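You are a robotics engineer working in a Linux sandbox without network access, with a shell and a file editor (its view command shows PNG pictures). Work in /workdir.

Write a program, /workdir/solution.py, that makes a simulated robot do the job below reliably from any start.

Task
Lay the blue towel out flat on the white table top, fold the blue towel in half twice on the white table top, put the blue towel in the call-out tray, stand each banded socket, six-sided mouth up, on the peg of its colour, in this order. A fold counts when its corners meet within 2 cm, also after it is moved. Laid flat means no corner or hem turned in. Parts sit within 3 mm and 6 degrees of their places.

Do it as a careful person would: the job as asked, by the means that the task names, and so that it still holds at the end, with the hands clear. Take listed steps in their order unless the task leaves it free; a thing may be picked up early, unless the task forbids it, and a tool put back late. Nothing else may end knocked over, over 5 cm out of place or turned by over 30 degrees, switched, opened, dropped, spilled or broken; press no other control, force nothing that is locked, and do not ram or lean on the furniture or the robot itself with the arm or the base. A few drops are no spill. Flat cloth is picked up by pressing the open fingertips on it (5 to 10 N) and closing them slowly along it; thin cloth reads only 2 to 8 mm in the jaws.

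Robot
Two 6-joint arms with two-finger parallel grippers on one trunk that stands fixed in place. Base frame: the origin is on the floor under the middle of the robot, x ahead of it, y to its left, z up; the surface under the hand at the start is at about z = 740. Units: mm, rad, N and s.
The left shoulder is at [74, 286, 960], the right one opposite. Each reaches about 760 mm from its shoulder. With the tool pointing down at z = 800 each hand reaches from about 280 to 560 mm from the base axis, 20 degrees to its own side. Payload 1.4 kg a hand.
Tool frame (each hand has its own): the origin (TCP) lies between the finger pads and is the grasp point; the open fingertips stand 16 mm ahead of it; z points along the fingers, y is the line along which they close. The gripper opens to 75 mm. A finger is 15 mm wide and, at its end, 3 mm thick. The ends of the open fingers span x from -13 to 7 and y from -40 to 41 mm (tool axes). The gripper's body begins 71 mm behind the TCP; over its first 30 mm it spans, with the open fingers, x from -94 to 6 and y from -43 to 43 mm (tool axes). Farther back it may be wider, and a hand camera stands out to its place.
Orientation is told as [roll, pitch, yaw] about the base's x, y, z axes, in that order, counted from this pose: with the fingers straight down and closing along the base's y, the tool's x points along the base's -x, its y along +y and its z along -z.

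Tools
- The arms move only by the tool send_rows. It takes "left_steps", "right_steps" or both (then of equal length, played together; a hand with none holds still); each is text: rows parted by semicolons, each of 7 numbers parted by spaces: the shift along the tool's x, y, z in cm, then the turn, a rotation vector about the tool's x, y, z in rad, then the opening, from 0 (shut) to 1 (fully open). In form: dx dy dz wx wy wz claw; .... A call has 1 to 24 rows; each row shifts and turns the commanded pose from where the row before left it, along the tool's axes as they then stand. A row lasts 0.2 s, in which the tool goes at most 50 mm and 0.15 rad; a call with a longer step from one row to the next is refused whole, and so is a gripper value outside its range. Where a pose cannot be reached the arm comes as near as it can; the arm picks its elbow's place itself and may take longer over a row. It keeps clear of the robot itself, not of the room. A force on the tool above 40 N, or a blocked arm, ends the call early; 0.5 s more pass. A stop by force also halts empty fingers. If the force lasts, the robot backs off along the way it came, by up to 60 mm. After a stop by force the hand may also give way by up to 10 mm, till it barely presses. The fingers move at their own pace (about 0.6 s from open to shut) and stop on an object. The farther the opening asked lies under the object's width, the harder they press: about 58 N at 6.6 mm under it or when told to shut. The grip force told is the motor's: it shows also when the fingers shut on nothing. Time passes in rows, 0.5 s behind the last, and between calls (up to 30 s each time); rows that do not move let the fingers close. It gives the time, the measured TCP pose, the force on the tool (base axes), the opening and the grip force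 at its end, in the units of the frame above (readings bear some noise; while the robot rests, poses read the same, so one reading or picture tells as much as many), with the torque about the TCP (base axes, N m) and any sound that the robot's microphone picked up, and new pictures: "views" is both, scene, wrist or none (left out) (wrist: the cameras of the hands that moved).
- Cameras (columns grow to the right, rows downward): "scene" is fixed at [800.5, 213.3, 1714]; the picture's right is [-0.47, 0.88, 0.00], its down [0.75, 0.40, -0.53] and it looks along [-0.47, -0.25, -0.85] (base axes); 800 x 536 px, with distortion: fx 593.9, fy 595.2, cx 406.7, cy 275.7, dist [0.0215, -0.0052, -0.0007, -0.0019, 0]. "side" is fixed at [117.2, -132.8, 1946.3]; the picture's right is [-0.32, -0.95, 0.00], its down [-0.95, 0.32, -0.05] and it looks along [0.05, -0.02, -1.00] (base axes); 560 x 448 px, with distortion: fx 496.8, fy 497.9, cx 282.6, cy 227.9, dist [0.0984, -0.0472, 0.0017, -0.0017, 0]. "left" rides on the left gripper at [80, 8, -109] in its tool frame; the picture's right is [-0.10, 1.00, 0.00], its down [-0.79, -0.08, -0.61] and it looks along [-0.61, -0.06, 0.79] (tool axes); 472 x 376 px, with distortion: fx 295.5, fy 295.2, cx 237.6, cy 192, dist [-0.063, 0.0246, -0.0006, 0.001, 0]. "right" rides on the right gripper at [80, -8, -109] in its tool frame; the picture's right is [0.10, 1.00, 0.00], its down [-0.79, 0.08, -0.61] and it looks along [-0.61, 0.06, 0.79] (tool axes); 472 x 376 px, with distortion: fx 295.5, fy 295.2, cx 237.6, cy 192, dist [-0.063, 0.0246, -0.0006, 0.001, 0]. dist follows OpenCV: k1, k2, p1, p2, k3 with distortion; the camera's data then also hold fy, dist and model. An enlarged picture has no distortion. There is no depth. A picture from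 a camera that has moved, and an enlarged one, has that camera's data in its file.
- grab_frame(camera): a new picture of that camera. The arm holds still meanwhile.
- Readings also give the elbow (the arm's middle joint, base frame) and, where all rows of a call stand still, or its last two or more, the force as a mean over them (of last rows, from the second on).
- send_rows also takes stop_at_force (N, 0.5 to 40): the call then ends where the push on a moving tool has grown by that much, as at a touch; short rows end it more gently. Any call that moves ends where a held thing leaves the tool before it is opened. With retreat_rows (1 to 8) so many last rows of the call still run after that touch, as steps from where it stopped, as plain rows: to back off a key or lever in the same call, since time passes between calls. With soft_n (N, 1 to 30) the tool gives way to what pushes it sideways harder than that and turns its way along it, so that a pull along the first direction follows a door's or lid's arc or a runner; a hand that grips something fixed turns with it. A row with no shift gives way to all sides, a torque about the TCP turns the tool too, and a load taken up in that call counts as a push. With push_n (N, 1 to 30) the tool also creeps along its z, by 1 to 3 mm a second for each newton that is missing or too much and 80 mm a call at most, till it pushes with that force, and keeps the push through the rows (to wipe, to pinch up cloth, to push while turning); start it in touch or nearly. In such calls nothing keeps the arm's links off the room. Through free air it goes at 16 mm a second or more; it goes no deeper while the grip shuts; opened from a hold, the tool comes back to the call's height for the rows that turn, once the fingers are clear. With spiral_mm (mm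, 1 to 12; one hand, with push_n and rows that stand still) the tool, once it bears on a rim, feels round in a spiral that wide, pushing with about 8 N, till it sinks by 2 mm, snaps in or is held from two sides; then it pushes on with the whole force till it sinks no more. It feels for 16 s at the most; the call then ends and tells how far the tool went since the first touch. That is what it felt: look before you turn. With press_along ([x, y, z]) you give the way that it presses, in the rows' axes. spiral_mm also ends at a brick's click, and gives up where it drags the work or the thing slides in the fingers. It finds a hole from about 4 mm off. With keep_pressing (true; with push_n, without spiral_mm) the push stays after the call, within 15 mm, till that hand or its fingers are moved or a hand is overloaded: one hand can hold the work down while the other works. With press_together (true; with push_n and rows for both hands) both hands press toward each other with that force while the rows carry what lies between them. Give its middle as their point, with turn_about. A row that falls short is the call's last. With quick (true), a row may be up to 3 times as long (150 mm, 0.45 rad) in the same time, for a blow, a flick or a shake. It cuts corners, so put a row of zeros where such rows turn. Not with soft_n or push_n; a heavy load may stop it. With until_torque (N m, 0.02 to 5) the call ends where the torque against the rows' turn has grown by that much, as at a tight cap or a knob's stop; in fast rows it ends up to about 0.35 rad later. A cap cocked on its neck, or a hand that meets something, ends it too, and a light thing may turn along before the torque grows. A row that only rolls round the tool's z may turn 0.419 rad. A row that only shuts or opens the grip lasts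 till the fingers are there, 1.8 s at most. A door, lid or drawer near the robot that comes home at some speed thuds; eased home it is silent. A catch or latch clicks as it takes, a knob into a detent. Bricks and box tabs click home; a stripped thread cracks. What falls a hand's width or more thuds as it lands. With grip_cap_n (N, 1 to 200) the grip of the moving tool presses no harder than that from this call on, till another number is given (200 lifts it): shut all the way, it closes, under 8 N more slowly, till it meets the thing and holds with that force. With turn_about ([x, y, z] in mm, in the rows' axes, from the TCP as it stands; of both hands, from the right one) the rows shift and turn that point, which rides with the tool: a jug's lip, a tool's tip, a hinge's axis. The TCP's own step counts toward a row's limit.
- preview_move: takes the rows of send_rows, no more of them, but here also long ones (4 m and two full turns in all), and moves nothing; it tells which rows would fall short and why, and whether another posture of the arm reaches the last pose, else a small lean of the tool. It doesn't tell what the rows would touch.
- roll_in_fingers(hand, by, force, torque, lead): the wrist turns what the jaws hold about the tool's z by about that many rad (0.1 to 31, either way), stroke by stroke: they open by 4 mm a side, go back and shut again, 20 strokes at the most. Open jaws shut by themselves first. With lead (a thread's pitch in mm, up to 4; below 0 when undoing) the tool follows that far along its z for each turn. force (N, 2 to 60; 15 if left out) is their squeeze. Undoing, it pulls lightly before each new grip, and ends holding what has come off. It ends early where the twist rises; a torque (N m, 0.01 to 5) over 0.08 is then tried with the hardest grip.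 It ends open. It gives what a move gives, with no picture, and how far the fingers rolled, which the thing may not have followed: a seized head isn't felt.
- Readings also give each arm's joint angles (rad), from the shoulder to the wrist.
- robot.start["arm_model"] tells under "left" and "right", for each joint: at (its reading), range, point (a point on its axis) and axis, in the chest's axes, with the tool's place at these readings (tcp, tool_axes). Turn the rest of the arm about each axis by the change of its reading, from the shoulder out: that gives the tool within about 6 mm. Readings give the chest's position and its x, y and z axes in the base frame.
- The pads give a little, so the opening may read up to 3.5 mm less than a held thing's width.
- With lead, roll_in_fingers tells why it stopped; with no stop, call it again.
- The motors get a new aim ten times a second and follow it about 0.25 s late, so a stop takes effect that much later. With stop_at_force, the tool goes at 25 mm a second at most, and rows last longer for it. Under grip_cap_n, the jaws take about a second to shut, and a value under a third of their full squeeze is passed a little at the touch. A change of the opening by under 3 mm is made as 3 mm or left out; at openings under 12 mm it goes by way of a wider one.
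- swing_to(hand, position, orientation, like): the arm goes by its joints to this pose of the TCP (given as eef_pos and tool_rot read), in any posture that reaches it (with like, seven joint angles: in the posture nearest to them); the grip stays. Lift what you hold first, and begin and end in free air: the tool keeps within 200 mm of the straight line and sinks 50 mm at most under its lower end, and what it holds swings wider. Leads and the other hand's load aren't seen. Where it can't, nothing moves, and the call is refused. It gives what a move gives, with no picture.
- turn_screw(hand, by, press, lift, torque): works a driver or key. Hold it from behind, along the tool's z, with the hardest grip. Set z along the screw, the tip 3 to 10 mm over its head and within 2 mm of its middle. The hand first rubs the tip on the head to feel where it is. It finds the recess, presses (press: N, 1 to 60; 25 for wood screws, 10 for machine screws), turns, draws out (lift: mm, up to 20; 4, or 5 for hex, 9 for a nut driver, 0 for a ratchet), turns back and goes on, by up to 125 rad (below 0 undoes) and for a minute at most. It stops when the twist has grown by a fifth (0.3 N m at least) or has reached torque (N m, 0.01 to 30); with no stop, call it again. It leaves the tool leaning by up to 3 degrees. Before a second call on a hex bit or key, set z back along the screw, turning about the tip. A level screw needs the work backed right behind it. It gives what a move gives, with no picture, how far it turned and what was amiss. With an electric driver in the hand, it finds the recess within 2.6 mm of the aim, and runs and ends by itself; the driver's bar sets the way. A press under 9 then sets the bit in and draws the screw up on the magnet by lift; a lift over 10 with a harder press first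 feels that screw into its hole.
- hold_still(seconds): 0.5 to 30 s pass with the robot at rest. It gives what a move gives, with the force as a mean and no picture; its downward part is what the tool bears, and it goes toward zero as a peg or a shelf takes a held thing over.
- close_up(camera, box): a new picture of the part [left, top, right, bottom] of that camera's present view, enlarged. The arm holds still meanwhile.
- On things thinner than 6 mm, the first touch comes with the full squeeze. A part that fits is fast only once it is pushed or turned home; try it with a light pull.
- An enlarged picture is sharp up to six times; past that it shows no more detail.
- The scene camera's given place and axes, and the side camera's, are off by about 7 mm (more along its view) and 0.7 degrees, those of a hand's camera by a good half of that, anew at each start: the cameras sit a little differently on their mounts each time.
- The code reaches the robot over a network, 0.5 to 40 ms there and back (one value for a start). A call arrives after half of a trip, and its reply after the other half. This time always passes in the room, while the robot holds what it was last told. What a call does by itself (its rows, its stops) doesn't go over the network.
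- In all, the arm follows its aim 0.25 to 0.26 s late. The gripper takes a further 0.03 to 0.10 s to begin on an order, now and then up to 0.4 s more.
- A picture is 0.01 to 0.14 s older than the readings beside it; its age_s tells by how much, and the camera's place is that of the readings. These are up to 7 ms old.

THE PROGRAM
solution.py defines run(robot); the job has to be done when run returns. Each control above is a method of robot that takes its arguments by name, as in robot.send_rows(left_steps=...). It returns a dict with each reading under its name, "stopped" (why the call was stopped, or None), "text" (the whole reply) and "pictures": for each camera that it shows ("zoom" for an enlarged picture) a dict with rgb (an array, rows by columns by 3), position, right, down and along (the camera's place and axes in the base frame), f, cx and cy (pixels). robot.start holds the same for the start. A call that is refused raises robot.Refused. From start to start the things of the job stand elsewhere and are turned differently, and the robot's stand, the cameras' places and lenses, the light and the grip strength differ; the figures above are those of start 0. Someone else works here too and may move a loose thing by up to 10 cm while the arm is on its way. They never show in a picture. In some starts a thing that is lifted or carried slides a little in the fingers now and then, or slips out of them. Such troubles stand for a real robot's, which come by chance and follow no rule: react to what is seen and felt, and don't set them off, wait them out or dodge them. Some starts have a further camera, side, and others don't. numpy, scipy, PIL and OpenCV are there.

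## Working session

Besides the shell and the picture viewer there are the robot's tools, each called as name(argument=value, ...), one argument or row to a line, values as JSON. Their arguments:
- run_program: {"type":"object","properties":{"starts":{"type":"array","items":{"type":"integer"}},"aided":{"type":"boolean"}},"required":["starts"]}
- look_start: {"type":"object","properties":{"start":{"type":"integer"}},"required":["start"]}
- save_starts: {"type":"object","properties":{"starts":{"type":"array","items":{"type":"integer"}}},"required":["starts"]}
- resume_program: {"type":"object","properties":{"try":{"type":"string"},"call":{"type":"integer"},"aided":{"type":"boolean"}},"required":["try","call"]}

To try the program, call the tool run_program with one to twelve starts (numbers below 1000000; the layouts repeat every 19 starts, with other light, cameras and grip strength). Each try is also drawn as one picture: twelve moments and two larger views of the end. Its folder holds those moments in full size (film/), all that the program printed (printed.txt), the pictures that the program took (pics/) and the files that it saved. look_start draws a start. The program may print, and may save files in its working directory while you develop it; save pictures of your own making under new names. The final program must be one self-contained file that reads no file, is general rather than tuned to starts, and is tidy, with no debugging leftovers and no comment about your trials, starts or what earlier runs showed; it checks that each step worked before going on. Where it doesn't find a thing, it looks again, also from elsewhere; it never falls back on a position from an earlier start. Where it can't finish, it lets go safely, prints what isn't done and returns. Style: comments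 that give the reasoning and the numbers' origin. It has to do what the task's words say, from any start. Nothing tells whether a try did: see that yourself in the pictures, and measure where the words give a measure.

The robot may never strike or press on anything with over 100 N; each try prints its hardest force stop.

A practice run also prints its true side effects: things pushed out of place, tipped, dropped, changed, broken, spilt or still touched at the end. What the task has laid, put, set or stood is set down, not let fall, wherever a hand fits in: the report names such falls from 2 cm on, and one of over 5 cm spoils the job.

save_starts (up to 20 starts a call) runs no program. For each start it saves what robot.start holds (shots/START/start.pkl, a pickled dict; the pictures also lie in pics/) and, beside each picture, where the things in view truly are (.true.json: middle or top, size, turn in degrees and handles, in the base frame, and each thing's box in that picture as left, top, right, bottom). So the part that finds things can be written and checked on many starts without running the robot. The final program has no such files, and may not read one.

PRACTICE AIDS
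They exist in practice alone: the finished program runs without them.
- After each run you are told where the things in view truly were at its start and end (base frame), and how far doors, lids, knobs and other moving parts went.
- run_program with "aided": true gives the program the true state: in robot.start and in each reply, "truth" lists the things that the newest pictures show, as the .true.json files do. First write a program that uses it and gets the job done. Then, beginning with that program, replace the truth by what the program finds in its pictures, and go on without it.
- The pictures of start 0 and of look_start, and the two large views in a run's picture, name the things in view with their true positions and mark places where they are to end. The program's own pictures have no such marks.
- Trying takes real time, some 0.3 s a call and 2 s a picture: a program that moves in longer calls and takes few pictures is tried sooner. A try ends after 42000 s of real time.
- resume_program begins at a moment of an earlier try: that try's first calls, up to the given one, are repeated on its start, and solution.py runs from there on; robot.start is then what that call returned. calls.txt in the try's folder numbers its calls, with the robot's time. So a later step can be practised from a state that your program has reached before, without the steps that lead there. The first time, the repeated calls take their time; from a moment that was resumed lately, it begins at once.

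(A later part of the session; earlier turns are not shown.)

resume_program(
  try="065_start7",
  call=175,
  aided=true,
)

```text
start 7: the program ran to its end; ended at 391 s after 36 calls; force stops 0; side effects: none; picture: runs/102_start7/film.png
truly, at the start (base frame, mm): blue towel middle [397.0, -260.0, 768.0], its own corners [[517.0, -193.0, 741.0], [432.0, -250.0, 741.0], [251.0, -316.0, 741.0], [350.0, -186.0, 741.0]], 20% lying open; white table top top [304.0, -474.0, 740.0], turned 45.0 degrees; call-out tray top [678.0, -70.0, 744.0], turned -135.0 degrees; red banded socket middle [430.0, 8.0, 755.0], turned -157.0 degrees; blue banded socket middle [424.0, -40.0, 755.0], turned -175.0 degrees; green banded socket middle [297.0, -60.0, 755.0], turned 97.0 degrees; yellow banded socket middle [515.0, 65.0, 755.0], turned 95.0 degrees; purple banded socket middle [566.0, 163.0, 755.0], turned -68.0 degrees; orange banded socket middle [576.0, 218.0, 755.0], turned 37.0 degrees; white banded socket middle [487.0, 116.0, 755.0], turned -174.0 degrees; black banded socket middle [262.0, -85.0, 755.0], turned -33.0 degrees; pink banded socket middle [656.0, 210.0, 755.0], turned -67.0 degrees
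truly, at the end (base frame, mm): blue towel middle [296.0, -278.0, 744.0], its own corners [[379.0, -184.0, 746.0], [373.0, -186.0, 744.0], [374.0, -178.0, 743.0], [373.0, -183.0, 741.0]], 27% lying open; white table top top [304.0, -474.0, 740.0], turned 45.0 degrees; call-out tray top [678.0, -70.0, 744.0], turned -135.0 degrees; red banded socket middle [430.0, 8.0, 755.0], turned -157.0 degrees; blue banded socket middle [424.0, -40.0, 755.0], turned -175.0 degrees; green banded socket middle [297.0, -60.0, 755.0], turned 97.0 degrees; yellow banded socket middle [515.0, 65.0, 755.0], turned 95.0 degrees; purple banded socket middle [566.0, 163.0, 755.0], turned -68.0 degrees; orange banded socket middle [576.0, 218.0, 755.0], turned 37.0 degrees; white banded socket middle [487.0, 116.0, 755.0], turned -174.0 degrees; black banded socket middle [262.0, -85.0, 755.0], turned -33.0 degrees; pink banded socket middle [656.0, 210.0, 755.0], turned -67.0 degrees; folded orange t-shirt middle [-190.0, -785.0, 769.0], turned -134.0 degrees; folded orange t-shirt middle [-174.0, -793.0, 749.0], turned -136.0 degrees
EXP {'run': '065_start7', 'call': 175, 'loud': True, 'done': 1, 'dr': 0, 'h': 45, 'path': [(155, 55, 0.4, 0), (168, 55, 0.4, 2), (172, 35, 0.4, 6), (175, 13, 0.4, 10)]}
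fold2 [231,-166,740] -96 L 434
end off [0,4]
SNAP scooped 192 [[432,158,1],[426,163,3],[0,149,2],[4,149,1]] r[424,38,27] o2.3 gap 639
SNAP th95 194 [[302,245,3],[296,241,1],[0,149,2],[4,149,1]] r[198,196,45] o2.3 gap 621
SNAP th140 196 [[112,234,3],[110,228,1],[0,149,2],[4,149,1]] r[73,125,45] o2.3 gap 502
SNAP th155 198 [[49,199,3],[51,192,1],[0,149,2],[4,149,1]] r[43,86,56] o2.3 gap 449
SNAP th168 200 [[7,158,6],[9,151,4],[-2,148,3],[3,147,1]] r[25,44,54] o2.3 gap 420
SNAP th172 202 [[5,156,6],[8,149,4],[-2,148,3],[3,147,1]] r[22,33,37] o2.3 gap 415
SNAP th175 204 [[2,152,6],[4,146,4],[-4,146,3],[1,146,1]] r[16,21,12] o2.3 gap 411
RES state2 t390 #210 open 0.27 d01 7 d23 5 d03 8 d12 8 d02 8 d13 4
SNAP end 211 [[2,152,6],[4,146,4],[-4,146,3],[1,146,1]]  gap 640
box [[-3,-2],[214,0],[214,149],[-3,149]]
```

```bash
cd /workdir && ls dev/old* && cat src/10_geometry.py | sed -n 1,152p
```

```text
dev/old2_64_fold.py
dev/old3_64_fold.py
dev/old_64_fold.py
from itertools import islice, product

import cv2
import numpy as np
from scipy import ndimage
from scipy.optimize import least_squares, linear_sum_assignment
from scipy.spatial.transform import Rotation

HANDS = ('left', 'right')
UP = np.array([0.0, 0.0, 1.0])
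TABLE_Z = 740.0  # given in the task


# ----------------------------------------------------------------------------------------------
# Geometry and the arms' kinematics
# ----------------------------------------------------------------------------------------------

def rot(v):
    """Rotation matrix of a rotation vector."""
    return cv2.Rodrigues(np.asarray(v, float))[0]


def rotvec(R):
    return Rotation.from_matrix(R).as_rotvec()


def unit(v):
    v = np.asarray(v, float)
    return v / max(np.linalg.norm(v), 1e-9)


def dist(a, b):
    """Distance on the table, heights left aside."""
    return np.hypot(*np.moveaxis(np.asarray(a, float)[..., :2] - np.asarray(b, float)[..., :2], -1, 0))


def at_height(p, z):
    p = np.asarray(p, float)
    return np.concatenate([p[..., :2], np.broadcast_to(np.asarray(z, float)[..., None], p.shape[:-1] + (1,))], -1)


def heading(v):
    return np.arctan2(v[1], v[0])


def toward(angle):
    return np.array([np.cos(angle), np.sin(angle), 0.0])


def wrap(angle):
    return (angle + np.pi) % (2 * np.pi) - np.pi


FINGERS_DOWN = np.diag([-1.0, 1.0, -1.0])


def aim(yaw, lean=0.0):
    """Tool axes with the fingers leaning from straight down toward `yaw`; the jaws close level."""
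    return rot([0, 0, yaw]) @ rot([0, -lean, 0]) @ FINGERS_DOWN


def trailing(R, forward, angle):
    """Tool axes tilted so that the fingers point back against the way that the hand goes."""
    return rot(np.cross(UP, forward) * angle) @ R


# Link lengths and joint ranges as robot.start["arm_model"] gives them. The joints are taken as
# base turn, shoulder, elbow, wrist pitch, wrist yaw and roll.
SHOULDER = {'left': np.array([60.0, 300.0, 960.0]), 'right': np.array([60.0, -300.0, 960.0])}
SHOULDER_OUT, UPPER_ARM, FOREARM, FOREARM_BEND, WRIST = 20.0, 264.0, 252.24, 0.2402, 74.0
WRIST_TO_TCP = np.array([43.6, 0.0, 166.5])
# The elbow is kept 0.25 rad from straight, which costs 4 mm of reach: a stretched arm cannot tell forces.
JOINT_LOW = np.array([-2.58, -1.535, FOREARM_BEND + 0.25, -1.535, -1.535, -2.059])
JOINT_HIGH = np.array([2.58, 2.059, 3.054, 1.535, 1.535, 2.059])


def chain(hand, q):
    """Places of shoulder, elbow, wrist pitch, wrist yaw and TCP, and the tool's axes."""
    R = rot([0, 0, q[0]])
    points = [SHOULDER[hand] + R[:, 0] * SHOULDER_OUT]
    for length, pitch in ((UPPER_ARM, q[1]), (FOREARM, q[1] + q[2] - FOREARM_BEND), (WRIST, q[1] + q[2] + q[3])):
        points.append(points[-1] + length * (np.sin(pitch) * R[:, 0] + np.cos(pitch) * UP))
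    R = R @ rot([0, q[1] + q[2] + q[3], 0]) @ rot([-q[4], 0, 0]) @ rot([0, 0, q[5]])
    return np.array(points + [points[-1] + R @ WRIST_TO_TCP]), R


def joints_for(hand, p, R):
    """Closed-form inverse of chain(), elbow up. Out of reach, the elbow comes out past its stop."""
    w = p - R @ WRIST_TO_TCP - SHOULDER[hand]
    turn = heading(w)
    out, side, z = toward(turn), toward(turn + np.pi / 2), R[:, 2]
    pitch = np.arctan2(z @ out, z[2]) % (2 * np.pi)
    r, h = w @ out - SHOULDER_OUT - WRIST * np.sin(pitch), w[2] - WRIST * np.cos(pitch)
    c = (r * r + h * h - UPPER_ARM ** 2 - FOREARM ** 2) / (2 * UPPER_ARM * FOREARM)
    bend = np.arccos(max(c, -1.0)) if c <= 1 else 1 - c
    shoulder = np.arctan2(r, h) - np.arctan2(FOREARM * np.sin(bend), UPPER_ARM + FOREARM * np.cos(bend))
    x0 = out * np.cos(pitch) - UP * np.sin(pitch)
    return np.array([turn, shoulder, bend + FOREARM_BEND, pitch - shoulder - bend - FOREARM_BEND,
                     np.arcsin(np.clip(z @ side, -1, 1)), np.arctan2(R[:, 0] @ np.cross(z, x0), R[:, 0] @ x0)])


class Arm:
    """Converts between what the motors read and where the hand truly is.

    The task says that the two differ by millimetres and 2 to 6 degrees. That is modelled by a zero
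    error of each joint, sag of the three pitch joints in step with the hand's lever about them,
    a shift of the whole arm and an error of the camera's mount. `error` holds these 18 numbers.
    """
    SPREAD = np.r_[0.02, 0.02, 0.02, 0.05, 0.05, 0.05,  # joint zeros, rad
                   0.02, 0.02, 0.02,                    # sag, rad per metre of lever
                   2.0, 2.0, 2.0,                       # shift, mm
                   3.0, 3.0, 4.0, 0.006, 0.006, 0.006]  # mount: "a good half" of 7 mm and 0.7 degrees
    USUAL = np.r_[np.zeros(6), 0.02, 0.02, 0.02, np.zeros(9)]

    def __init__(self, hand, start):
        self.hand = hand
        self.error = self.USUAL.copy()
        p, R = self.read(start)
        view = View(start['pictures'][hand])
        self.mount = R.T @ (view.p - p), R.T @ view.R

    def read(self, reply):
        return (np.array(reply[self.hand + '_eef_pos'], float),
                Rotation.from_euler('xyz', reply[self.hand + '_tool_rot']).as_matrix() @ FINGERS_DOWN)

    def joint_error(self, q, error):
        points, _ = chain(self.hand, q)
        levers = (points[4] - points[:3]) @ toward(q[0]) / 1000
        return error[:6] + np.r_[0, error[6:9] * levers, 0, 0]

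    def true_pose(self, q, error=None):
        error = self.error if error is None else error
        points, R = chain(self.hand, q + self.joint_error(q, error))
        return points[4] + error[9:12], R

    def motor_joints(self, p, R):
        q = joints_for(self.hand, p - self.error[9:12], R)
        return q - self.joint_error(q - self.error[:6], self.error)

    def room(self, p, R):
        """How far (rad) the nearest joint stays from its stop; below zero the pose is out of reach."""
        q = self.motor_joints(p, R)
        return min((q - JOINT_LOW).min(), (JOINT_HIGH - q).min())

    def camera_in_tool(self, error=None):
        error = self.error if error is None else error
        return self.mount[0] + error[12:15], rot(error[15:18]) @ self.mount[1]

    def camera_pose(self, q, error=None):
        p, R = self.true_pose(q, error)
        place, axes = self.camera_in_tool(error)
        return p + R @ place, R @ axes
```

```bash
cd /workdir && cat src/30_rig.py
```

```text
# ----------------------------------------------------------------------------------------------
# Moving and looking, in the true frame
# ----------------------------------------------------------------------------------------------

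class GiveUp(Exception):
    """The job cannot be carried on; the text says why."""


FULL_OPENING = 75.0
FINGER_END = np.array([-3.0, 0.0, 16.0])  # middle of the fingers' ends in the tool frame (task)
FINGER_APEX = np.array([[6.0, -39.3, 16.0], [6.0, 39.3, 16.0]])  # the open fingers' corners nearest the camera
ROWS_PER_CALL = 24
ROW_TURN = 0.12  # rad a row, under the 0.15 allowed
CHEST = np.array([[-130.0, -430.0, 800.0], [165.0, 430.0, 860.0]])  # the plate that bears the arms, from pictures
# Points on the gripper's body (task), on the wrist behind it and on the camera's case, in the tool frame.
HAND_HULL = np.array([(x, y, z) for xs, ys, zs in (((-94, -44, 6), (-43, 0, 43), (-71, -101)), ((-85, 0), (-40, 40), (-140, -200)),
                                                   ((66, 97), (-24, 24), (-97, -125))) for x in xs for y in ys for z in zs], float)
OPEN_FINGERS = np.array([(-3, way * y, z) for way in (-1, 1) for y, z in ((41, 16), (46, -10), (50, -35))], float)
FINGER_BASES = np.array([(x, y, -65) for x in (-88, -40, 0) for y in (-38, 38)], float)  # with the jaws shut, from pictures
JAW_SLIDES = np.array([(x, y, z) for x in (-60, 0) for y in (-70, 70) for z in (-60, -100)], float)  # with the jaws open


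def chest_gap(points):
    return np.linalg.norm(np.maximum(np.maximum(CHEST[0] - points, points - CHEST[1]), 0), axis=-1)


def yaw_of(R):
    return heading(np.cross(R[:, 1], UP))


def hull(tip, R, points=HAND_HULL):
    return tip + (points - FINGER_END) @ R.T


def pose_between(a, b, share):
    return a[0] + share * (b[0] - a[0]), a[1] @ rot(share * rotvec(a[1].T @ b[1]))


def row_share(a, b):
    """How much of a row's 50 mm and 0.15 rad a step takes."""
    return max(np.linalg.norm(b[0] - a[0]) / 49, np.linalg.norm(rotvec(a[1].T @ b[1])) / 0.147)


class Rig:
    """The robot with calibrated poses. A hand's pose is (place of the fingers' end, tool axes)."""

    def __init__(self, robot):
        self.robot = robot
        self.reply = robot.start
        self.arms = {hand: Arm(hand, robot.start) for hand in HANDS}
        self.fixed = {name: View(picture) for name, picture in robot.start['pictures'].items() if name not in HANDS}
        self.lenses = {name: View(picture) for name, picture in robot.start['pictures'].items()}
        self.jaws = {hand: FULL_OPENING for hand in HANDS}
        self.ground = lambda points: TABLE_Z  # height of what stands under the points, once that is known
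        self.at_rest = True

    def call(self, control, **arguments):
        reply = getattr(self.robot, control)(**arguments)
        if 'left_eef_pos' in reply:
            self.reply = reply
        return reply

    def joints(self, hand):
        return joints_for(hand, *self.arms[hand].read(self.reply))

    def pose(self, hand):
        p, R = self.arms[hand].true_pose(self.joints(hand))
        return p + R @ FINGER_END, R

    def tip(self, hand):
        return self.pose(hand)[0]

    def axes(self, hand):
        return self.pose(hand)[1]

    def opening(self, hand):
        return self.reply[hand + '_opening']

    def joints_at(self, hand, tip, R):
        return self.arms[hand].motor_joints(tip - R @ FINGER_END, R)

    def room(self, hand, tip, R, opening=FULL_OPENING):
        """How freely the hand takes the pose: rad to a joint's stop, with 100 mm to chest or table counted as 1."""
        joints = self.arms[hand].room(tip - R @ FINGER_END, R)
        if joints < 0:
            return joints
        points = hull(tip, R)
        mast = dist(tip - 257 * R[:, 2], [0, 0]) - 130  # the wrist must stay off the post between the shoulders
        shoulder = min(dist(part[part[:, 2] < 1050], SHOULDER[hand]).min(initial=200) - least  # and the hand off its arm's foot
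                       for part, least in ((points, 70), (hull(tip, R, JAW_SLIDES), 97)))
        low = np.vstack([points, hull(tip, R, FINGER_BASES + np.sign(FINGER_BASES) * [0, opening / 2, 0])])
        gap = min(chest_gap(np.vstack([points, hull(tip, R, OPEN_FINGERS)])).min(), (low[:, 2] - self.ground(low)).min(), mast, shoulder)
        return min(joints, gap / 100)

    def body(self, hand, tip, R):
        """Points all along the arm and round the hand."""
        points, _ = chain(hand, self.joints_at(hand, tip, R))
        return np.vstack([np.linspace(a, b, 5) for a, b in zip(points, points[1:])] + [hull(tip, R)])

    def arm_gap(self, poses):
        """Between the two arms. Under some 45 mm the robot holds them back, and does not tell."""
        left, right = (self.body(hand, *(poses.get(hand) or self.pose(hand))) for hand in HANDS)
        return np.linalg.norm(left[:, None] - right, axis=-1).min()

    def leg(self, hand, begin, end, count):
        """Motor joints along a straight line, or along an even joint move if the line leaves the reach."""
        parts = np.arange(1, count + 1) / count
        line = np.array([self.joints_at(hand, *pose_between(begin, end, share)) for share in parts])
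        first = self.joints_at(hand, *begin)
        jumps = np.abs(np.diff(np.vstack([first, line]), axis=0)).max()
        if (line > JOINT_LOW).all() and (line < JOINT_HIGH).all() and jumps < 0.5:
            return line
        return first + parts[:, None] * (np.clip(line[-1], JOINT_LOW + 0.02, JOINT_HIGH - 0.02) - first)

    def move(self, paths, speed=200.0, rest=0, **options):
        """Leads the hands through their poses together, at `speed` mm a second at most.

        Each move starts from the measured pose, so what the soft joints fell short of before is
        made good. Returns the last reply; its "stopped" tells if the move ended early.
        """
        paths = {hand: [self.pose(hand)] + [self.within_reach(hand, *pose, margin=0.0) for pose in path] for hand, path in paths.items()}
        poses = {hand: [self.arms[hand].read(self.reply)] for hand in paths}
        for k in range(1, max(map(len, paths.values()))):
            ends = {hand: (path[min(k - 1, len(path) - 1)], path[min(k, len(path) - 1)]) for hand, path in paths.items()}
            count, over = 1, max(max(np.linalg.norm(b[0] - a[0]) / (0.2 * speed),
                                     np.linalg.norm(rotvec(a[1].T @ b[1])) / ROW_TURN) for a, b in ends.values())
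            for _ in range(4):  # where the joints lead, the hand goes farther than the straight line
                count = int(np.clip(np.ceil(count * over), 1, 100))
                legs = {hand: [(points[4], R) for points, R in (chain(hand, q) for q in self.leg(hand, *ends[hand], count))]
                        for hand in paths}
                over = max(row_share(a, b) for hand in paths for a, b in zip(poses[hand][-1:] + legs[hand], legs[hand]))
                if over <= 1:
                    break
            for step in range(count):
                parts = int(np.ceil(max(row_share(poses[hand][-1], legs[hand][step]) for hand in paths) + 1e-6))
                for hand in paths:
                    poses[hand] += [pose_between(poses[hand][-1], legs[hand][step], (part + 1) / parts) for part in range(parts)]
        rows = {hand: [np.r_[a[1].T @ (b[0] - a[0]) / 10, rotvec(a[1].T @ b[1]), self.jaws[hand] / FULL_OPENING]
                       for a, b in zip(chain_, chain_[1:] + chain_[-1:] * rest)] for hand, chain_ in poses.items()}
        return self.send(rows, **options)

    def send(self, rows, **options):
        count, self.at_rest = len(next(iter(rows.values()))), False
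        for first in range(0, count, ROWS_PER_CALL):
            steps = {hand + '_steps': ';'.join(' '.join('%.5f' % v for v in (*row[:6], np.clip(row[6], 0, 1)))
                                                for row in part[first:first + ROWS_PER_CALL])
                     for hand, part in rows.items()}
            reply = self.call('send_rows', **steps, **options)
            if reply['stopped']:
                break
        return reply

    def go(self, hand, tip, R=None, **options):
        return self.move({hand: [(np.asarray(tip, float), self.axes(hand) if R is None else R)]}, **options)

    def shift(self, hands, by, **options):
        hands = [hands] if isinstance(hands, str) else hands
        return self.move({hand: [(self.tip(hand) + by, self.axes(hand))] for hand in hands}, **options)

    def set_jaws(self, hands, openings, **options):
        """One row for each opening (mm) while the hands stand still."""
        hands = [hands] if isinstance(hands, str) else hands
        self.jaws.update({hand: openings[-1] for hand in hands})
        return self.send({hand: [np.r_[np.zeros(6), o / FULL_OPENING] for o in openings] for hand in hands}, **options)

    def camera_pose(self, name):
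        if name in HANDS:
            return self.arms[name].camera_pose(self.joints(name))
        return self.fixed[name].p, self.fixed[name].R

    def steady(self, name):
        """A picture is older than the readings, so a hand's camera must be at rest for its pose to be known."""
        if name in HANDS and not self.at_rest:
            self.call('hold_still', seconds=0.5)
            self.at_rest = True

    def look(self, name):
        self.steady(name)
        picture = self.call('grab_frame', camera=name)['pictures'][name]
        return View(picture, *self.camera_pose(name))

    def outlook(self, name):
        """The camera's present pose and lens, without taking a picture."""
        return View(self.lenses[name].picture, *self.camera_pose(name))

    def look_at(self, name, points):
        """An enlarged picture that just holds the points, as far as the camera covers them."""
        self.steady(name)
        whole = self.outlook(name)
        uv = np.clip(whole.pixels(points).reshape(-1, 2), 0, whole.size)
        share = np.clip((np.ptp(uv, axis=0) / whole.size).max(), 1 / 6, 1)  # sharp up to six times (task)
        half = share * whole.size / 2
        middle = np.clip((uv.min(0) + uv.max(0)) / 2, half, whole.size - half)
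        box = [int(v) for v in np.r_[middle - half, middle + half]]
        picture = self.call('close_up', camera=name, box=box)['pictures']['zoom']
        return View(picture, *self.camera_pose(name))

    def parked(self, hand):
        """Swung out to its own side, a hand hides nothing of the table from the fixed cameras."""
        yaw = 1.6 if hand == 'left' else -1.6
        return at_height(SHOULDER[hand] + 260 * toward(yaw), 950), aim(yaw)

    def park(self, hands=HANDS):
        """Parks the hands together, and one by one if they stop each other."""
        for group in [hands] + [[hand] for hand in hands] * 2:
            away = [hand for hand in group if np.linalg.norm(self.tip(hand) - self.parked(hand)[0]) > 30]
            if away:
                self.jaws.update({hand: FULL_OPENING for hand in away})
                self.move({hand: self.way_to(hand, *self.parked(hand)) for hand in away}, speed=240)

    def way_to(self, hand, tip, R, over=TABLE_Z + 130):
        """Poses that rise, travel and sink. The default height clears even the crumpled towel.

        The travel keeps on an arc round the shoulder, as a straight line could cut the chest.
        """
        now, R0 = self.pose(hand)
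        way = []
        if now[2] < over - 15:
            way.append(self.within_reach(hand, at_height(now, over), R0))
        a, b = now - SHOULDER[hand], tip - SHOULDER[hand]
        if abs(wrap(heading(b) - heading(a))) > 0.9:
            q = (self.joints_at(hand, *(way[-1] if way else (now, R0)))
                 + self.joints_at(hand, *self.within_reach(hand, at_height(tip, max(over, tip[2])), R))) / 2
            p, middle = self.arms[hand].true_pose(q)
            p = p + middle @ FINGER_END
            way.append(self.within_reach(hand, at_height(p, max(p[2], over)), middle))
        if tip[2] < over - 15:
            way.append(self.within_reach(hand, at_height(tip, over), R))
        return way + [(tip, R)]

    def within_reach(self, hand, tip, R, margin=0.08):
        """The pose itself, or one with the fingers leaning outward, then raised, then drawn in, as little as needed."""
        outward = unit(at_height(tip - SHOULDER[hand], 0))
        for short in (0, 25, 50, 100):
            for rise in range(0, 100, 12):
                for lean in np.arange(0, 1.5, 0.05):
                    pose = tip + rise * UP - short * outward, rot(np.cross(outward, UP) * lean) @ R
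                    if self.room(hand, *pose, self.jaws[hand]) > margin:
                        return pose
        return tip, R

    def reached(self, hand, tip):
        return np.linalg.norm(self.tip(hand) - tip) < 15  # the soft joints rest up to a centimetre off (task)

    def clear_of_fingers(self, hand, view, points):
        """Which points the hand's camera sees past its open fingers."""
        place, axes = self.arms[hand].camera_in_tool()
        sight = (points - view.p) @ view.R @ axes.T
        # Where the sight lines pass the fingers' face that is turned to the camera.
        _, y, z = np.moveaxis(place + sight * ((FINGER_APEX[0, 0] - place[0]) / np.minimum(sight[..., :1], -1e-3)), -1, 0)
        return view.shows(points) & ((z > 24) | ((np.abs(y) < 32) & (z > -30)))

    def carry_poses(self, hand, points, yaw):
        """Poses through the points with one yaw, as near to the wanted one as the arm allows."""
        best = (np.inf, None)
        for turn in sorted(np.arange(-3.0, 3.1, 0.2), key=abs):
            poses = [self.within_reach(hand, point, aim(yaw + turn)) for point in points]
            miss = max(np.linalg.norm(pose[0] - point) + 1000 * (self.room(hand, *pose) < 0.05) for pose, point in zip(poses, points))
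            best = min(best, (miss + 25 * abs(turn), poses), key=lambda choice: choice[0])
            if best[0] <= 25 * abs(turn) + 5:
                break
        return best[1]

    def least_lean(self, hand, points, yaw):
        """The least lean with which level jaws reach all the points, or None."""
        for lean in list(np.arange(0, 0.85, 0.05)) + [-0.1, -0.2, -0.3]:
            if all(self.room(hand, point, aim(yaw, lean)) > 0.06 for point in points):
                return lean
        return None
```

```bash
cd /workdir && cat src/80_job.py src/45_table.py; awk '/def drag_way/,/^# ---/' runs/078_start2/solution.py | head -60; awk '/def put_in_tray/,/def is_folded/' runs/078_start2/solution.py
```

```text
# ----------------------------------------------------------------------------------------------
# The job
# ----------------------------------------------------------------------------------------------

TIME_LIMIT = 3000.0


class Shop:
    """What is known of the workplace: the tray, the table's edge, the sockets and the towel's lane."""

    def __init__(self, rig, calibration):
        self.rig, self.rail = rig, calibration.rail
        self.edge = TableEdge(self.rail, [fitted for name, _, fitted, _ in calibration.sightings if name in HANDS]
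                              + [self.rail.seen_from(view) for view in rig.fixed.values()])
        self.sockets = {}
        self.lane = None
        self.bay_filling = 0.0
        rig.ground = self.ground

    def gap(self, points, but=None):
        """Distance on the table to the tray or the nearest socket's side."""
        gaps = [self.rail.tray_gap(points)] + [dist(points, place) - 14 for k, place in self.sockets.items() if k != but]
        return np.min(gaps, 0)

    def ground(self, points):
        """Height of what stands near the points."""
        heights = [np.where(self.rail.tray_gap(points) < 25, RAIL_Z + PEG_HEIGHT - 1, TABLE_Z)]
        heights += [np.where(dist(points, place) < 39, place[2] + HALF_LENGTH + 1, TABLE_Z) for place in self.sockets.values()]
        return np.max(heights, 0)

    def out_of_time(self):
        return self.rig.reply['clock'] > TIME_LIMIT

    def follow_tray(self):
        """Checks in the fixed cameras whether the tray has been moved, and notes its new place if so."""
        rail, fits = self.rail, []
        for name in self.rig.fixed:
            view = self.rig.look_at(name, rail.place([(x, y, 0) for x in (-140, 120) for y in (-260, 260)]))
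            score, found = search_rail(view, rail.origin, 120, rail.yaw + np.radians(np.arange(-30, 31, 3)))
            fit, shift, turn = Sight(view, found.origin).fit_rail(found, found.origin, 200)
            print('tray', name, '%.2f %.2f' % (score, fit), fmt(found.origin + shift - rail.origin, 1), '%.3f' % (found.yaw + turn - rail.yaw))
            if score > 0.2 and fit > 0.2:
                fits.append((fit, Rail(*(found.origin + shift)[:2], found.yaw + turn)))
        if fits and all(dist(found.place(PEGS), rail.place(PEGS)).max() > 6 for _, found in fits):
            self.rail = max(fits, key=lambda fit: fit[0])[1]

    def into_bay(self):
        """The bay's long axis, pointing away from the lane."""
        return self.rail.R[:, 1] * np.sign(self.rail.R[:, 1] @ (self.rail.origin - self.lane.place(0, TOWEL_LONG / 2)))

    def free_for_fingers(self, points):
        in_bay = (np.abs(self.rail.local(points) - BAY_CENTRE)[..., :2] < BAY_HALF - 15).all(-1)
        return in_bay | (self.gap(points) > 20) & (self.edge.depth(points) > 8) & (chest_gap(at_height(points, 800)) > 10)

    def is_open_table(self, points):
        """Within the lane's length and in front of the table's middle, clear of its edge and of the chest."""
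        side = (points - self.lane.origin) @ self.lane.side
        return (side < TOWEL_DIAGONAL + 30) & (self.edge.depth(points) > 15) & (self.edge.depth(points) < 620) & (points[..., 0] > CHEST[1, 0] + 5)

    def bed(self, points):
        """Height of what a thing at the points rests on: the table, the rail, or the bay's floor and what is in it."""
        on_rail = self.rail.local(points)[..., 0] < BAY_CENTRE[0] - BAY_HALF[0]
        return np.where(self.rail.tray_gap(points) > 0, TABLE_Z, np.where(on_rail, RAIL_Z, TABLE_Z + 4 + self.bay_filling))


def clear_lane(shop, sockets):
    """Chooses the towel's lane, and moves aside the sockets that the towel would sweep over."""
    sockets.survey(range(9))
    shop.lane = lane = Lane(shop.rail, shop.edge, shop.sockets.values())
    corners = [lane.place(out, side) for out in (0, lane.depth - 30) for side in (0, TOWEL_DIAGONAL)]
    corners.append(shop.rail.place(BAY_CENTRE) - BAY_HALF[1] * shop.into_bay())
    swept = cv2.convexHull(np.float32(np.vstack([Cloth(shop).survey()[0].rim, corners])[:, :2]))
    sockets.clear(lambda place, margin: -cv2.pointPolygonTest(swept, (float(place[0]), float(place[1])), True) < SOCKET_BERTH + margin)


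def let_go_safely(rig):
    """Lowers whatever is still held till it rests, and takes the hands away."""
    for hand in HANDS:
        if rig.jaws[hand] == 0 and rig.opening(hand) > 0.7:
            rig.go(hand, at_height(rig.tip(hand), min(rig.tip(hand)[2], CARRY_Z + HALF_LENGTH)), speed=100)
            rig.set_jaws(hand, [0] * 20, push_n=2.0, press_along=(rig.axes(hand).T @ -UP).tolist())
            rig.set_jaws(hand, [PINCH_OPENING] * 3)
    rig.park()


def run(robot):
    rig = Rig(robot)
    undone = 'the towel is not folded in the tray, and the sockets are not on their pegs'
    try:
        calibration = Calibration(rig)
        calibration.run()
        shop = Shop(rig, calibration)
        sockets = Sockets(shop)
        clear_lane(shop, sockets)
        Towel(shop).fold_into_tray()
        undone, shop.bay_filling = 'not all sockets are on their pegs', 10.0
        missing = sockets.stand_all()
        print('Not done: no socket stands on the peg for ' + ', '.join(missing) if missing else 'The job is done.')
    except (GiveUp, robot.Refused) as reason:
        print('Not done: %s (%s).' % (undone, reason))
    let_go_safely(rig)


# ----------------------------------------------------------------------------------------------
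# The room on the table
# ----------------------------------------------------------------------------------------------

SOCKET_BERTH = 65.0  # between a socket's middle and the cloth, as the hanging towel swings and flares
LONGEST_RUN = 410.0  # the towel's width, and some 110 mm over which it is drawn smooth


class TableEdge:
    """The table's front edge: the one long line before the tray that all views put in the same place."""

    def __init__(self, rail, views):
        """`views` have their poses in the rail's frame."""
        across, along = np.arange(-380.0, -80), np.arange(-420.0, 200, 8)
        best = (-1.0, 0.0, 0.0)
        for slant in np.arange(-0.2, 0.201, 0.01):  # the tray may stand some 10 degrees askew
            points = at_height(np.stack(np.broadcast_arrays(across + slant * along[:, None], along[:, None]), -1), TABLE_Z - RAIL_Z)
            votes = 0
            for view in views:
                light = np.log(20 + view.sample(points).mean(-1))
                slope = np.abs(ndimage.gaussian_filter1d(light, 1.5, order=1, axis=1))
                line = np.nan_to_num(np.minimum(slope, 0.015)).mean(0)
                votes = votes + ndimage.maximum_filter1d(line - ndimage.median_filter(line, 31), 5)
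            votes = votes * (np.abs(across - across.mean()) < 130)  # the filters fail at the ends
            best = max(best, (votes.max(), across[votes.argmax()], slant))
        self.point = rail.place([best[1], 0, 0])
        self.inward = rail.R @ unit([1, -best[2], 0])

    def depth(self, points):
        return (np.asarray(points, float) - self.point) @ self.inward


class Lane:
    """Where the towel is laid out: from its near left corner, `out` runs away from the robot and
    `side` to the right. The left hand holds the left end, the right hand the right end."""

    def __init__(self, rail, edge, sockets):
        x, y, yaw = (a.reshape(-1, 1) for a in np.meshgrid(np.arange(195.0, 400, 10), np.arange(-450.0, 450, 10),
                                                           np.arange(-0.6, 0.61, 0.05)))
        origin = np.c_[x, y, 0 * x + CLOTH_Z]
        out, side = np.c_[np.cos(yaw), np.sin(yaw), 0 * x], np.c_[np.sin(yaw), -np.cos(yaw), 0 * x]
        near_left, far_left = origin, origin + TOWEL_SHORT * out
        near_right, far_right = near_left + TOWEL_DIAGONAL * side, far_left + TOWEL_DIAGONAL * side
        corners = np.array([near_left, far_left, near_right, far_right])
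        beside = np.abs(rail.local(corners)[..., 1]).min(0) - TRAY_Y
        one_side = np.ptp(np.sign(rail.local(corners)[..., 1]), axis=0) == 0
        # The gripper's body needs 30 mm before the chest; the hem between the hands needs none.
        passing = origin + side * np.clip((CHEST[0, 1] - y) / side[:, 1:2], 0, TOWEL_DIAGONAL)
        fits = one_side & (beside > 45) & (edge.depth(corners).min(0) > 30) & (passing[:, 0] > CHEST[1, 0])
        # Held up, the towel may meet the table as far out as the tray and the left arm's 725 mm allow.
        runs = np.arange(TOWEL_SHORT, LONGEST_RUN, 5)[:, None, None]
        depths = TOWEL_SHORT + 5 * np.cumprod((rail.tray_gap(origin + runs * out) > 25)
                                              & (dist(origin + runs * out + 15 * side, SHOULDER['left']) < 725), 0).sum(0)
        # The near corners are pinched, which takes 100 mm more of the reach than letting go does.
        strain = np.max([dist(near_left, SHOULDER['left']) + 100, dist(far_left, SHOULDER['left']),
                         dist(near_right, SHOULDER['right']) + 60, dist(far_right, SHOULDER['right']), dist(far_left, SHOULDER['right'])], 0)
        cost = np.maximum(strain, 560) + 0.1 * strain - depths + 60 * np.abs(yaw[:, 0]) + 1e4 * ~fits
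        for socket in sockets:  # one that stands in the way has to be moved first
            cost = cost + 8 * (self.gap_of(socket - origin, out, side) < SOCKET_BERTH)
        best = cost.argmin()
        if not fits[best]:
            raise GiveUp('there is no room on the table to lay the towel out')
        self.origin, self.out, self.side, self.depth = origin[best], out[best], side[best], depths[best]

    @staticmethod
    def gap_of(offset, out, side):
        u, v = (offset * out).sum(-1), (offset * side).sum(-1)
        return np.hypot(u - np.clip(u, 0, TOWEL_SHORT), v - np.clip(v, 0, TOWEL_DIAGONAL))

    def gap(self, points):
        return self.gap_of(points - self.origin, self.out, self.side)

    def place(self, out, side, height=0.0):
        return self.origin + out * self.out + side * self.side + height * UP


    def drag_way(self, box):
        """Strain and points of the fingers' way from the packet's spine over the tray's near rim into the bay.

        The packet follows like a trailer; it should have come into line when it passes the rim.
        """
        rail = self.shop.rail
        facing, forward = unit(box[1] + box[2] - box[0] - box[3]), self.shop.into_bay()
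        grip = (box[1] + box[2]) / 2 + SCOOP_ASIDE * np.cross(UP, facing) - (SCOOP_DEEP + 15) * facing
        wall = at_height(rail.place(BAY_CENTRE) - BAY_HALF[1] * forward + 20 * np.cross(UP, forward), TABLE_Z)
        first = np.clip((grip - wall) @ forward / 2, -150, -45)
        last = PACKET_LONG - SCOOP_DEEP + 22
        # The rim is 28 mm high, and the spine droops beside the fingers.
        points = [wall + run * forward + up * UP for run, up in ((first, 45), (-20, 52), (20, 56), (90, 52), (last - 20, 42), (last, 22))]
        tail, strain = grip - 110 * facing, abs(wrap(heading(points[0] - grip) - heading(facing))) + dist(grip, wall) / 500
        for tip in np.vstack([np.linspace(a, b, 8) for a, b in zip([grip] + points, points[:4])]):
            tail = tip - 110 * unit(at_height(tip - tail, 0))
            strain += min([dist(tail, place) for place in self.shop.sockets.values()] + [np.inf]) < 115
        return strain + 6 * abs(wrap(heading(tip - tail) - heading(forward))), points

    def drag_plan(self, box):
        """Strain, hand, pose for the scoop, and poses into the bay."""
        rig, forward, best = self.rig, self.shop.into_bay(), (np.inf, None, None, None)
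        facing, points = unit(box[1] + box[2] - box[0] - box[3]), self.drag_way(box)[1]
        spot = (box[1] + box[2]) / 2 + SCOOP_ASIDE * np.cross(UP, facing) - (SCOOP_DEEP - SCOOP_OPENING / 2) * facing
        for hand, turn in product(HANDS, (-np.pi / 2, np.pi / 2)):
            for lean in (0, 0.1, -0.1, 0.2, -0.2, 0.3, -0.3, 0.4, -0.4, 0.5, 0.6):
                first, last = (trailing(aim(heading(facing) + turn, lean), facing, scoop_tilt(opening)) for opening in (SCOOP_OPENING, 0))
                if min(rig.room(hand, spot, first), rig.room(hand, spot + 120 * UP, first), rig.room(hand, spot - 45 * facing, last)) > 0.06:
                    # Turned a little further, the hand offsets the pull's being off centre.
                    poses = [rig.within_reach(hand, point, trailing(aim(heading(forward) + turn + 0.1), forward, 0.3), 0.05) for point in points]
                    miss = max(np.linalg.norm(pose[0] - point) + 100 * (rig.room(hand, *pose) < 0.05) for pose, point in zip(poses, points))
                    strain = 4 * abs(lean) + miss / 10 + max(np.arccos(-pose[1][2, 2]) for pose in poses)
                    best = min(best, (strain, hand, (spot, first), poses), key=lambda choice: choice[0])
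                    break
        return best

    def put_in_tray(self, outline):
        """Scoops up the packet's spine and draws it over the rim. The rest stays flat, so the layers keep their places.

        The inner finger pins the layers while the outer one runs under them from the bare table.
        The hand follows by more than half of the jaws' stroke, as a taut top layer would be drawn off the others.
        """
        rig = self.rig
        self.shop.follow_tray()
        box = outline.rectangle(self.facing)
        facing, forward = unit(box[1] + box[2] - box[0] - box[3]), self.shop.into_bay()
        strain, hand, grip, poses = self.drag_plan(box)
        grip = strain < 10 and self.aim_at(outline, {hand: grip}, 120)
        print('into tray', hand, '%.2f %.2f' % (strain, self.drag_way(box)[0]), poses and fmt([np.arccos(-p[1][2, 2]) for p in poses], 2))
        if not (grip and self.close_on(grip, SCOOP_OPENING, 8.0, 8.0, motion=lambda a, b: np.r_[
                0.7 * (b - a) * facing, (scoop_tilt(b) - scoop_tilt(a)) * np.cross(UP, facing)])):
            return False
        snap(self, 'scooped')
        if not self.carry({hand: poses}, speed=80):
            return False
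        snap(self, 'dragged')
        R = rig.axes(hand)
        ahead = 25 * R[:, 1] * np.sign(R[:, 1] @ forward)
        rig.jaws[hand] = 50.0  # the outer finger makes way for the spine to unroll, and must not sink in doing so
        rig.shift(hand, at_height(ahead, abs(ahead[2])), speed=SLOW, rest=2)
    def put_in_tray(self, outline):
        """Scoops up the packet's spine and draws it over the rim. The rest stays flat, so the layers keep their places.

        The inner finger pins the layers while the outer one runs under them from the bare table.
        The hand follows by more than half of the jaws' stroke, as a taut top layer would be drawn off the others.
        """
        rig = self.rig
        self.shop.follow_tray()
        box = outline.rectangle(self.facing)
        facing, forward = unit(box[1] + box[2] - box[0] - box[3]), self.shop.into_bay()
        strain, hand, grip, poses = self.drag_plan(box)
        grip = strain < 10 and self.aim_at(outline, {hand: grip}, 120)
        print('into tray', hand, '%.2f %.2f' % (strain, self.drag_way(box)[0]), poses and fmt([np.arccos(-p[1][2, 2]) for p in poses], 2))
        if not (grip and self.close_on(grip, SCOOP_OPENING, 8.0, 8.0, motion=lambda a, b: np.r_[
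                0.7 * (b - a) * facing, (scoop_tilt(b) - scoop_tilt(a)) * np.cross(UP, facing)])):
            return False
        snap(self, 'scooped')
        if not self.carry({hand: poses}, speed=80):
            return False
        snap(self, 'dragged')
        R = rig.axes(hand)
        ahead = 25 * R[:, 1] * np.sign(R[:, 1] @ forward)
        rig.jaws[hand] = 50.0  # the outer finger makes way for the spine to unroll, and must not sink in doing so
        rig.shift(hand, at_height(ahead, abs(ahead[2])), speed=SLOW, rest=2)
        rig.shift(hand, 20 * UP - 50 * R[:, 2], speed=SLOW)
        self.middle, self.facing = poses[-1][0] - 70 * forward, forward
        return True

    def is_folded(self, outline, length, along):
```

```bash
cd /workdir && awk '/def fold_across/,/def drag_way/' runs/078_start2/solution.py | head -70; grep -n "SCOOP_ASIDE =" runs/078_start2/solution.py; cat dev/t61.py
```

```text
    def fold_across(self, outline):
        """The right hand lifts the strip by the middle of its long hems. Left to hang free, the four corners
        would fan out, so the left hand strokes them together and holds them till the packet lies on the table."""
        rig = self.rig
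        box = outline.rectangle(self.lane.side)
        out = np.cross(UP, unit(box[1] + box[2] - box[0] - box[3]))
        spot = (box[2] + box[3]) / 2 - HEM_GRIP * out
        corner, self.facing = self.packet_place()
        held, inward = self.hanging_pose(corner)
        lean = rig.least_lean('right', [spot, spot + 180 * UP], heading(out))
        grip = lean is not None and self.aim_at(outline, {'right': (spot, aim(heading(out), lean))}, 180)
        if not (grip and self.close_on(grip, Q.get('o2', 56.0), Q.get('f2', 15.0))):  # two layers take more to buckle
            return False
        snap(self, 'pinched')
        lifted = rig.within_reach('right', at_height(rig.tip('right'), TABLE_Z + 260), rig.axes('right'))
        if not (self.carry({'right': [lifted]}, speed=100) and self.carry({'right': [held]}, speed=120, rest=4)):
            return False
        snap(self, 'hung')
        if not self.clamp_corners(inward):
            return False
        snap(self, 'clamped')
        offset = rig.tip('left') - rig.tip('right')
        _, paths, free = self.bridge_poses(corner, self.facing, -offset[2], offset @ inward)
        if not (self.carry({hand: path[:3] for hand, path in paths.items()}, speed=100)
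                and self.carry({hand: path[3:] for hand, path in paths.items()}, speed=SLOW)):
            return False
        snap(self, 'laid')
        rig.jaws['right'] = 30.0
        rig.shift('right', 13 * self.facing, speed=SLOW, rest=2)
        rig.shift('right', 60 * UP)
        rig.park(['right'])
        rig.jaws['left'] = 14.0  # the lower finger stays where it is, and is then drawn out from under the packet
        rig.shift('left', 5 * rig.axes('left')[:, 1] * np.sign(rig.axes('left')[2, 1]), rest=2)
        rig.go('left', *free, speed=SLOW)
        self.middle = packet_at(corner, self.facing).mean(0)
        return True

    @staticmethod
    def clamp_poses(held, inward):
        """The left hand's way to the hanging hems, and down along them."""
        top = held + (CLAMP_DEEP - HEM_GRIP) * inward - 80 * UP  # lower than this, the layers have begun to part
        return [(tip, aim(heading(inward), np.pi / 2)) for tip in (top - 110 * inward, top, at_height(top, held[2] - CLAMP_LOW))]

    def hanging_pose(self, near):
        """The right hand's pose that leaves both arms most room, and the way that the left fingers then point."""
        rig, best = self.rig, (-np.inf, None, None)
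        spots = [self.lane.place(out, side) for out in range(110, 240, 40) for side in range(20, 420, 50)]
        for spot, yaw in product(sorted(spots, key=lambda spot: dist(spot, near))[:12], (-1.6, -1.45)):
            held = rig.within_reach('right', at_height(spot, 1060), aim(yaw + np.pi))
            poses = self.clamp_poses(held[0], toward(yaw))
            room = min(rig.room('left', *pose) for pose in poses)
            worth = min(200 * room, rig.arm_gap({'left': poses[1], 'right': held})) - dist(held[0], near) / 30
            best = max(best, (worth, held, toward(yaw)), key=lambda choice: choice[0])
        print('hanging', '%.0f' % best[0], fmt(best[1][0]), '%.2f' % heading(best[2]))
        return best[1:]

    def clamp_corners(self, inward):
        rig = self.rig
        before, top, low = self.clamp_poses(rig.tip('right'), inward)
        rig.jaws['left'] = FULL_OPENING
        rig.move({'left': rig.way_to('left', *before)}, speed=240)
        rig.go('left', *top, speed=100, rest=1)
        if self.holds('right') and rig.reached('left', top[0]):
            rig.set_jaws('left', [50, 30, 12, 12, 12])  # four layers are 8 mm thick, and slide through this slot
            rig.go('left', *low, speed=SLOW, rest=1)
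            rig.set_jaws('left', [0, 0, 0])
        if not self.holds('left'):
            self.back_off('left')
        return all(map(self.holds, HANDS))

1522:SCOOP_ASIDE = 35.0  # from the spine's middle toward the open side, so that the pull runs to the corners
"""t61.py RUN... : fold planners on the saved state of runs"""
from mock import *
import core
def shop_of(run):
    s = pickle.load(open('/workdir/runs/%s/state.pkl' % run, 'rb'))
    robot, rig, shop = setup(int(run.split('start')[1]) % 19)
    for h in HANDS: rig.arms[h].error, rig.arms[h].mount = s['arms'][h]
    shop.rail = Rail(*s['rail']); vars(shop.edge).update(s['edge']); shop.lane = Lane.__new__(Lane); vars(shop.lane).update(s['lane'])
    shop.sockets = {COLOURS.index(k) if isinstance(k, str) else k: p for k, p in s['sockets'].items()}; rig.ground = shop.ground
    return shop
if __name__ == '__main__':
  for run in sys.argv[1:]:
    shop = shop_of(run); P = FoldPlans(shop); rig = shop.rig
    for args in (((-65, TOWEL_LONG + 5), P.ramp, P.first_fold), ((-45, PACKET_LONG + 25), P.landing, P.trailing_out, P.into_tray)):
        t0 = time.time(); LOG.clear()
        try: bed = P.best_bed(*args)
        except GiveUp as e: print(run, e); continue
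        print(run, LOG[-1], '%.0fs' % (time.time() - t0))
```

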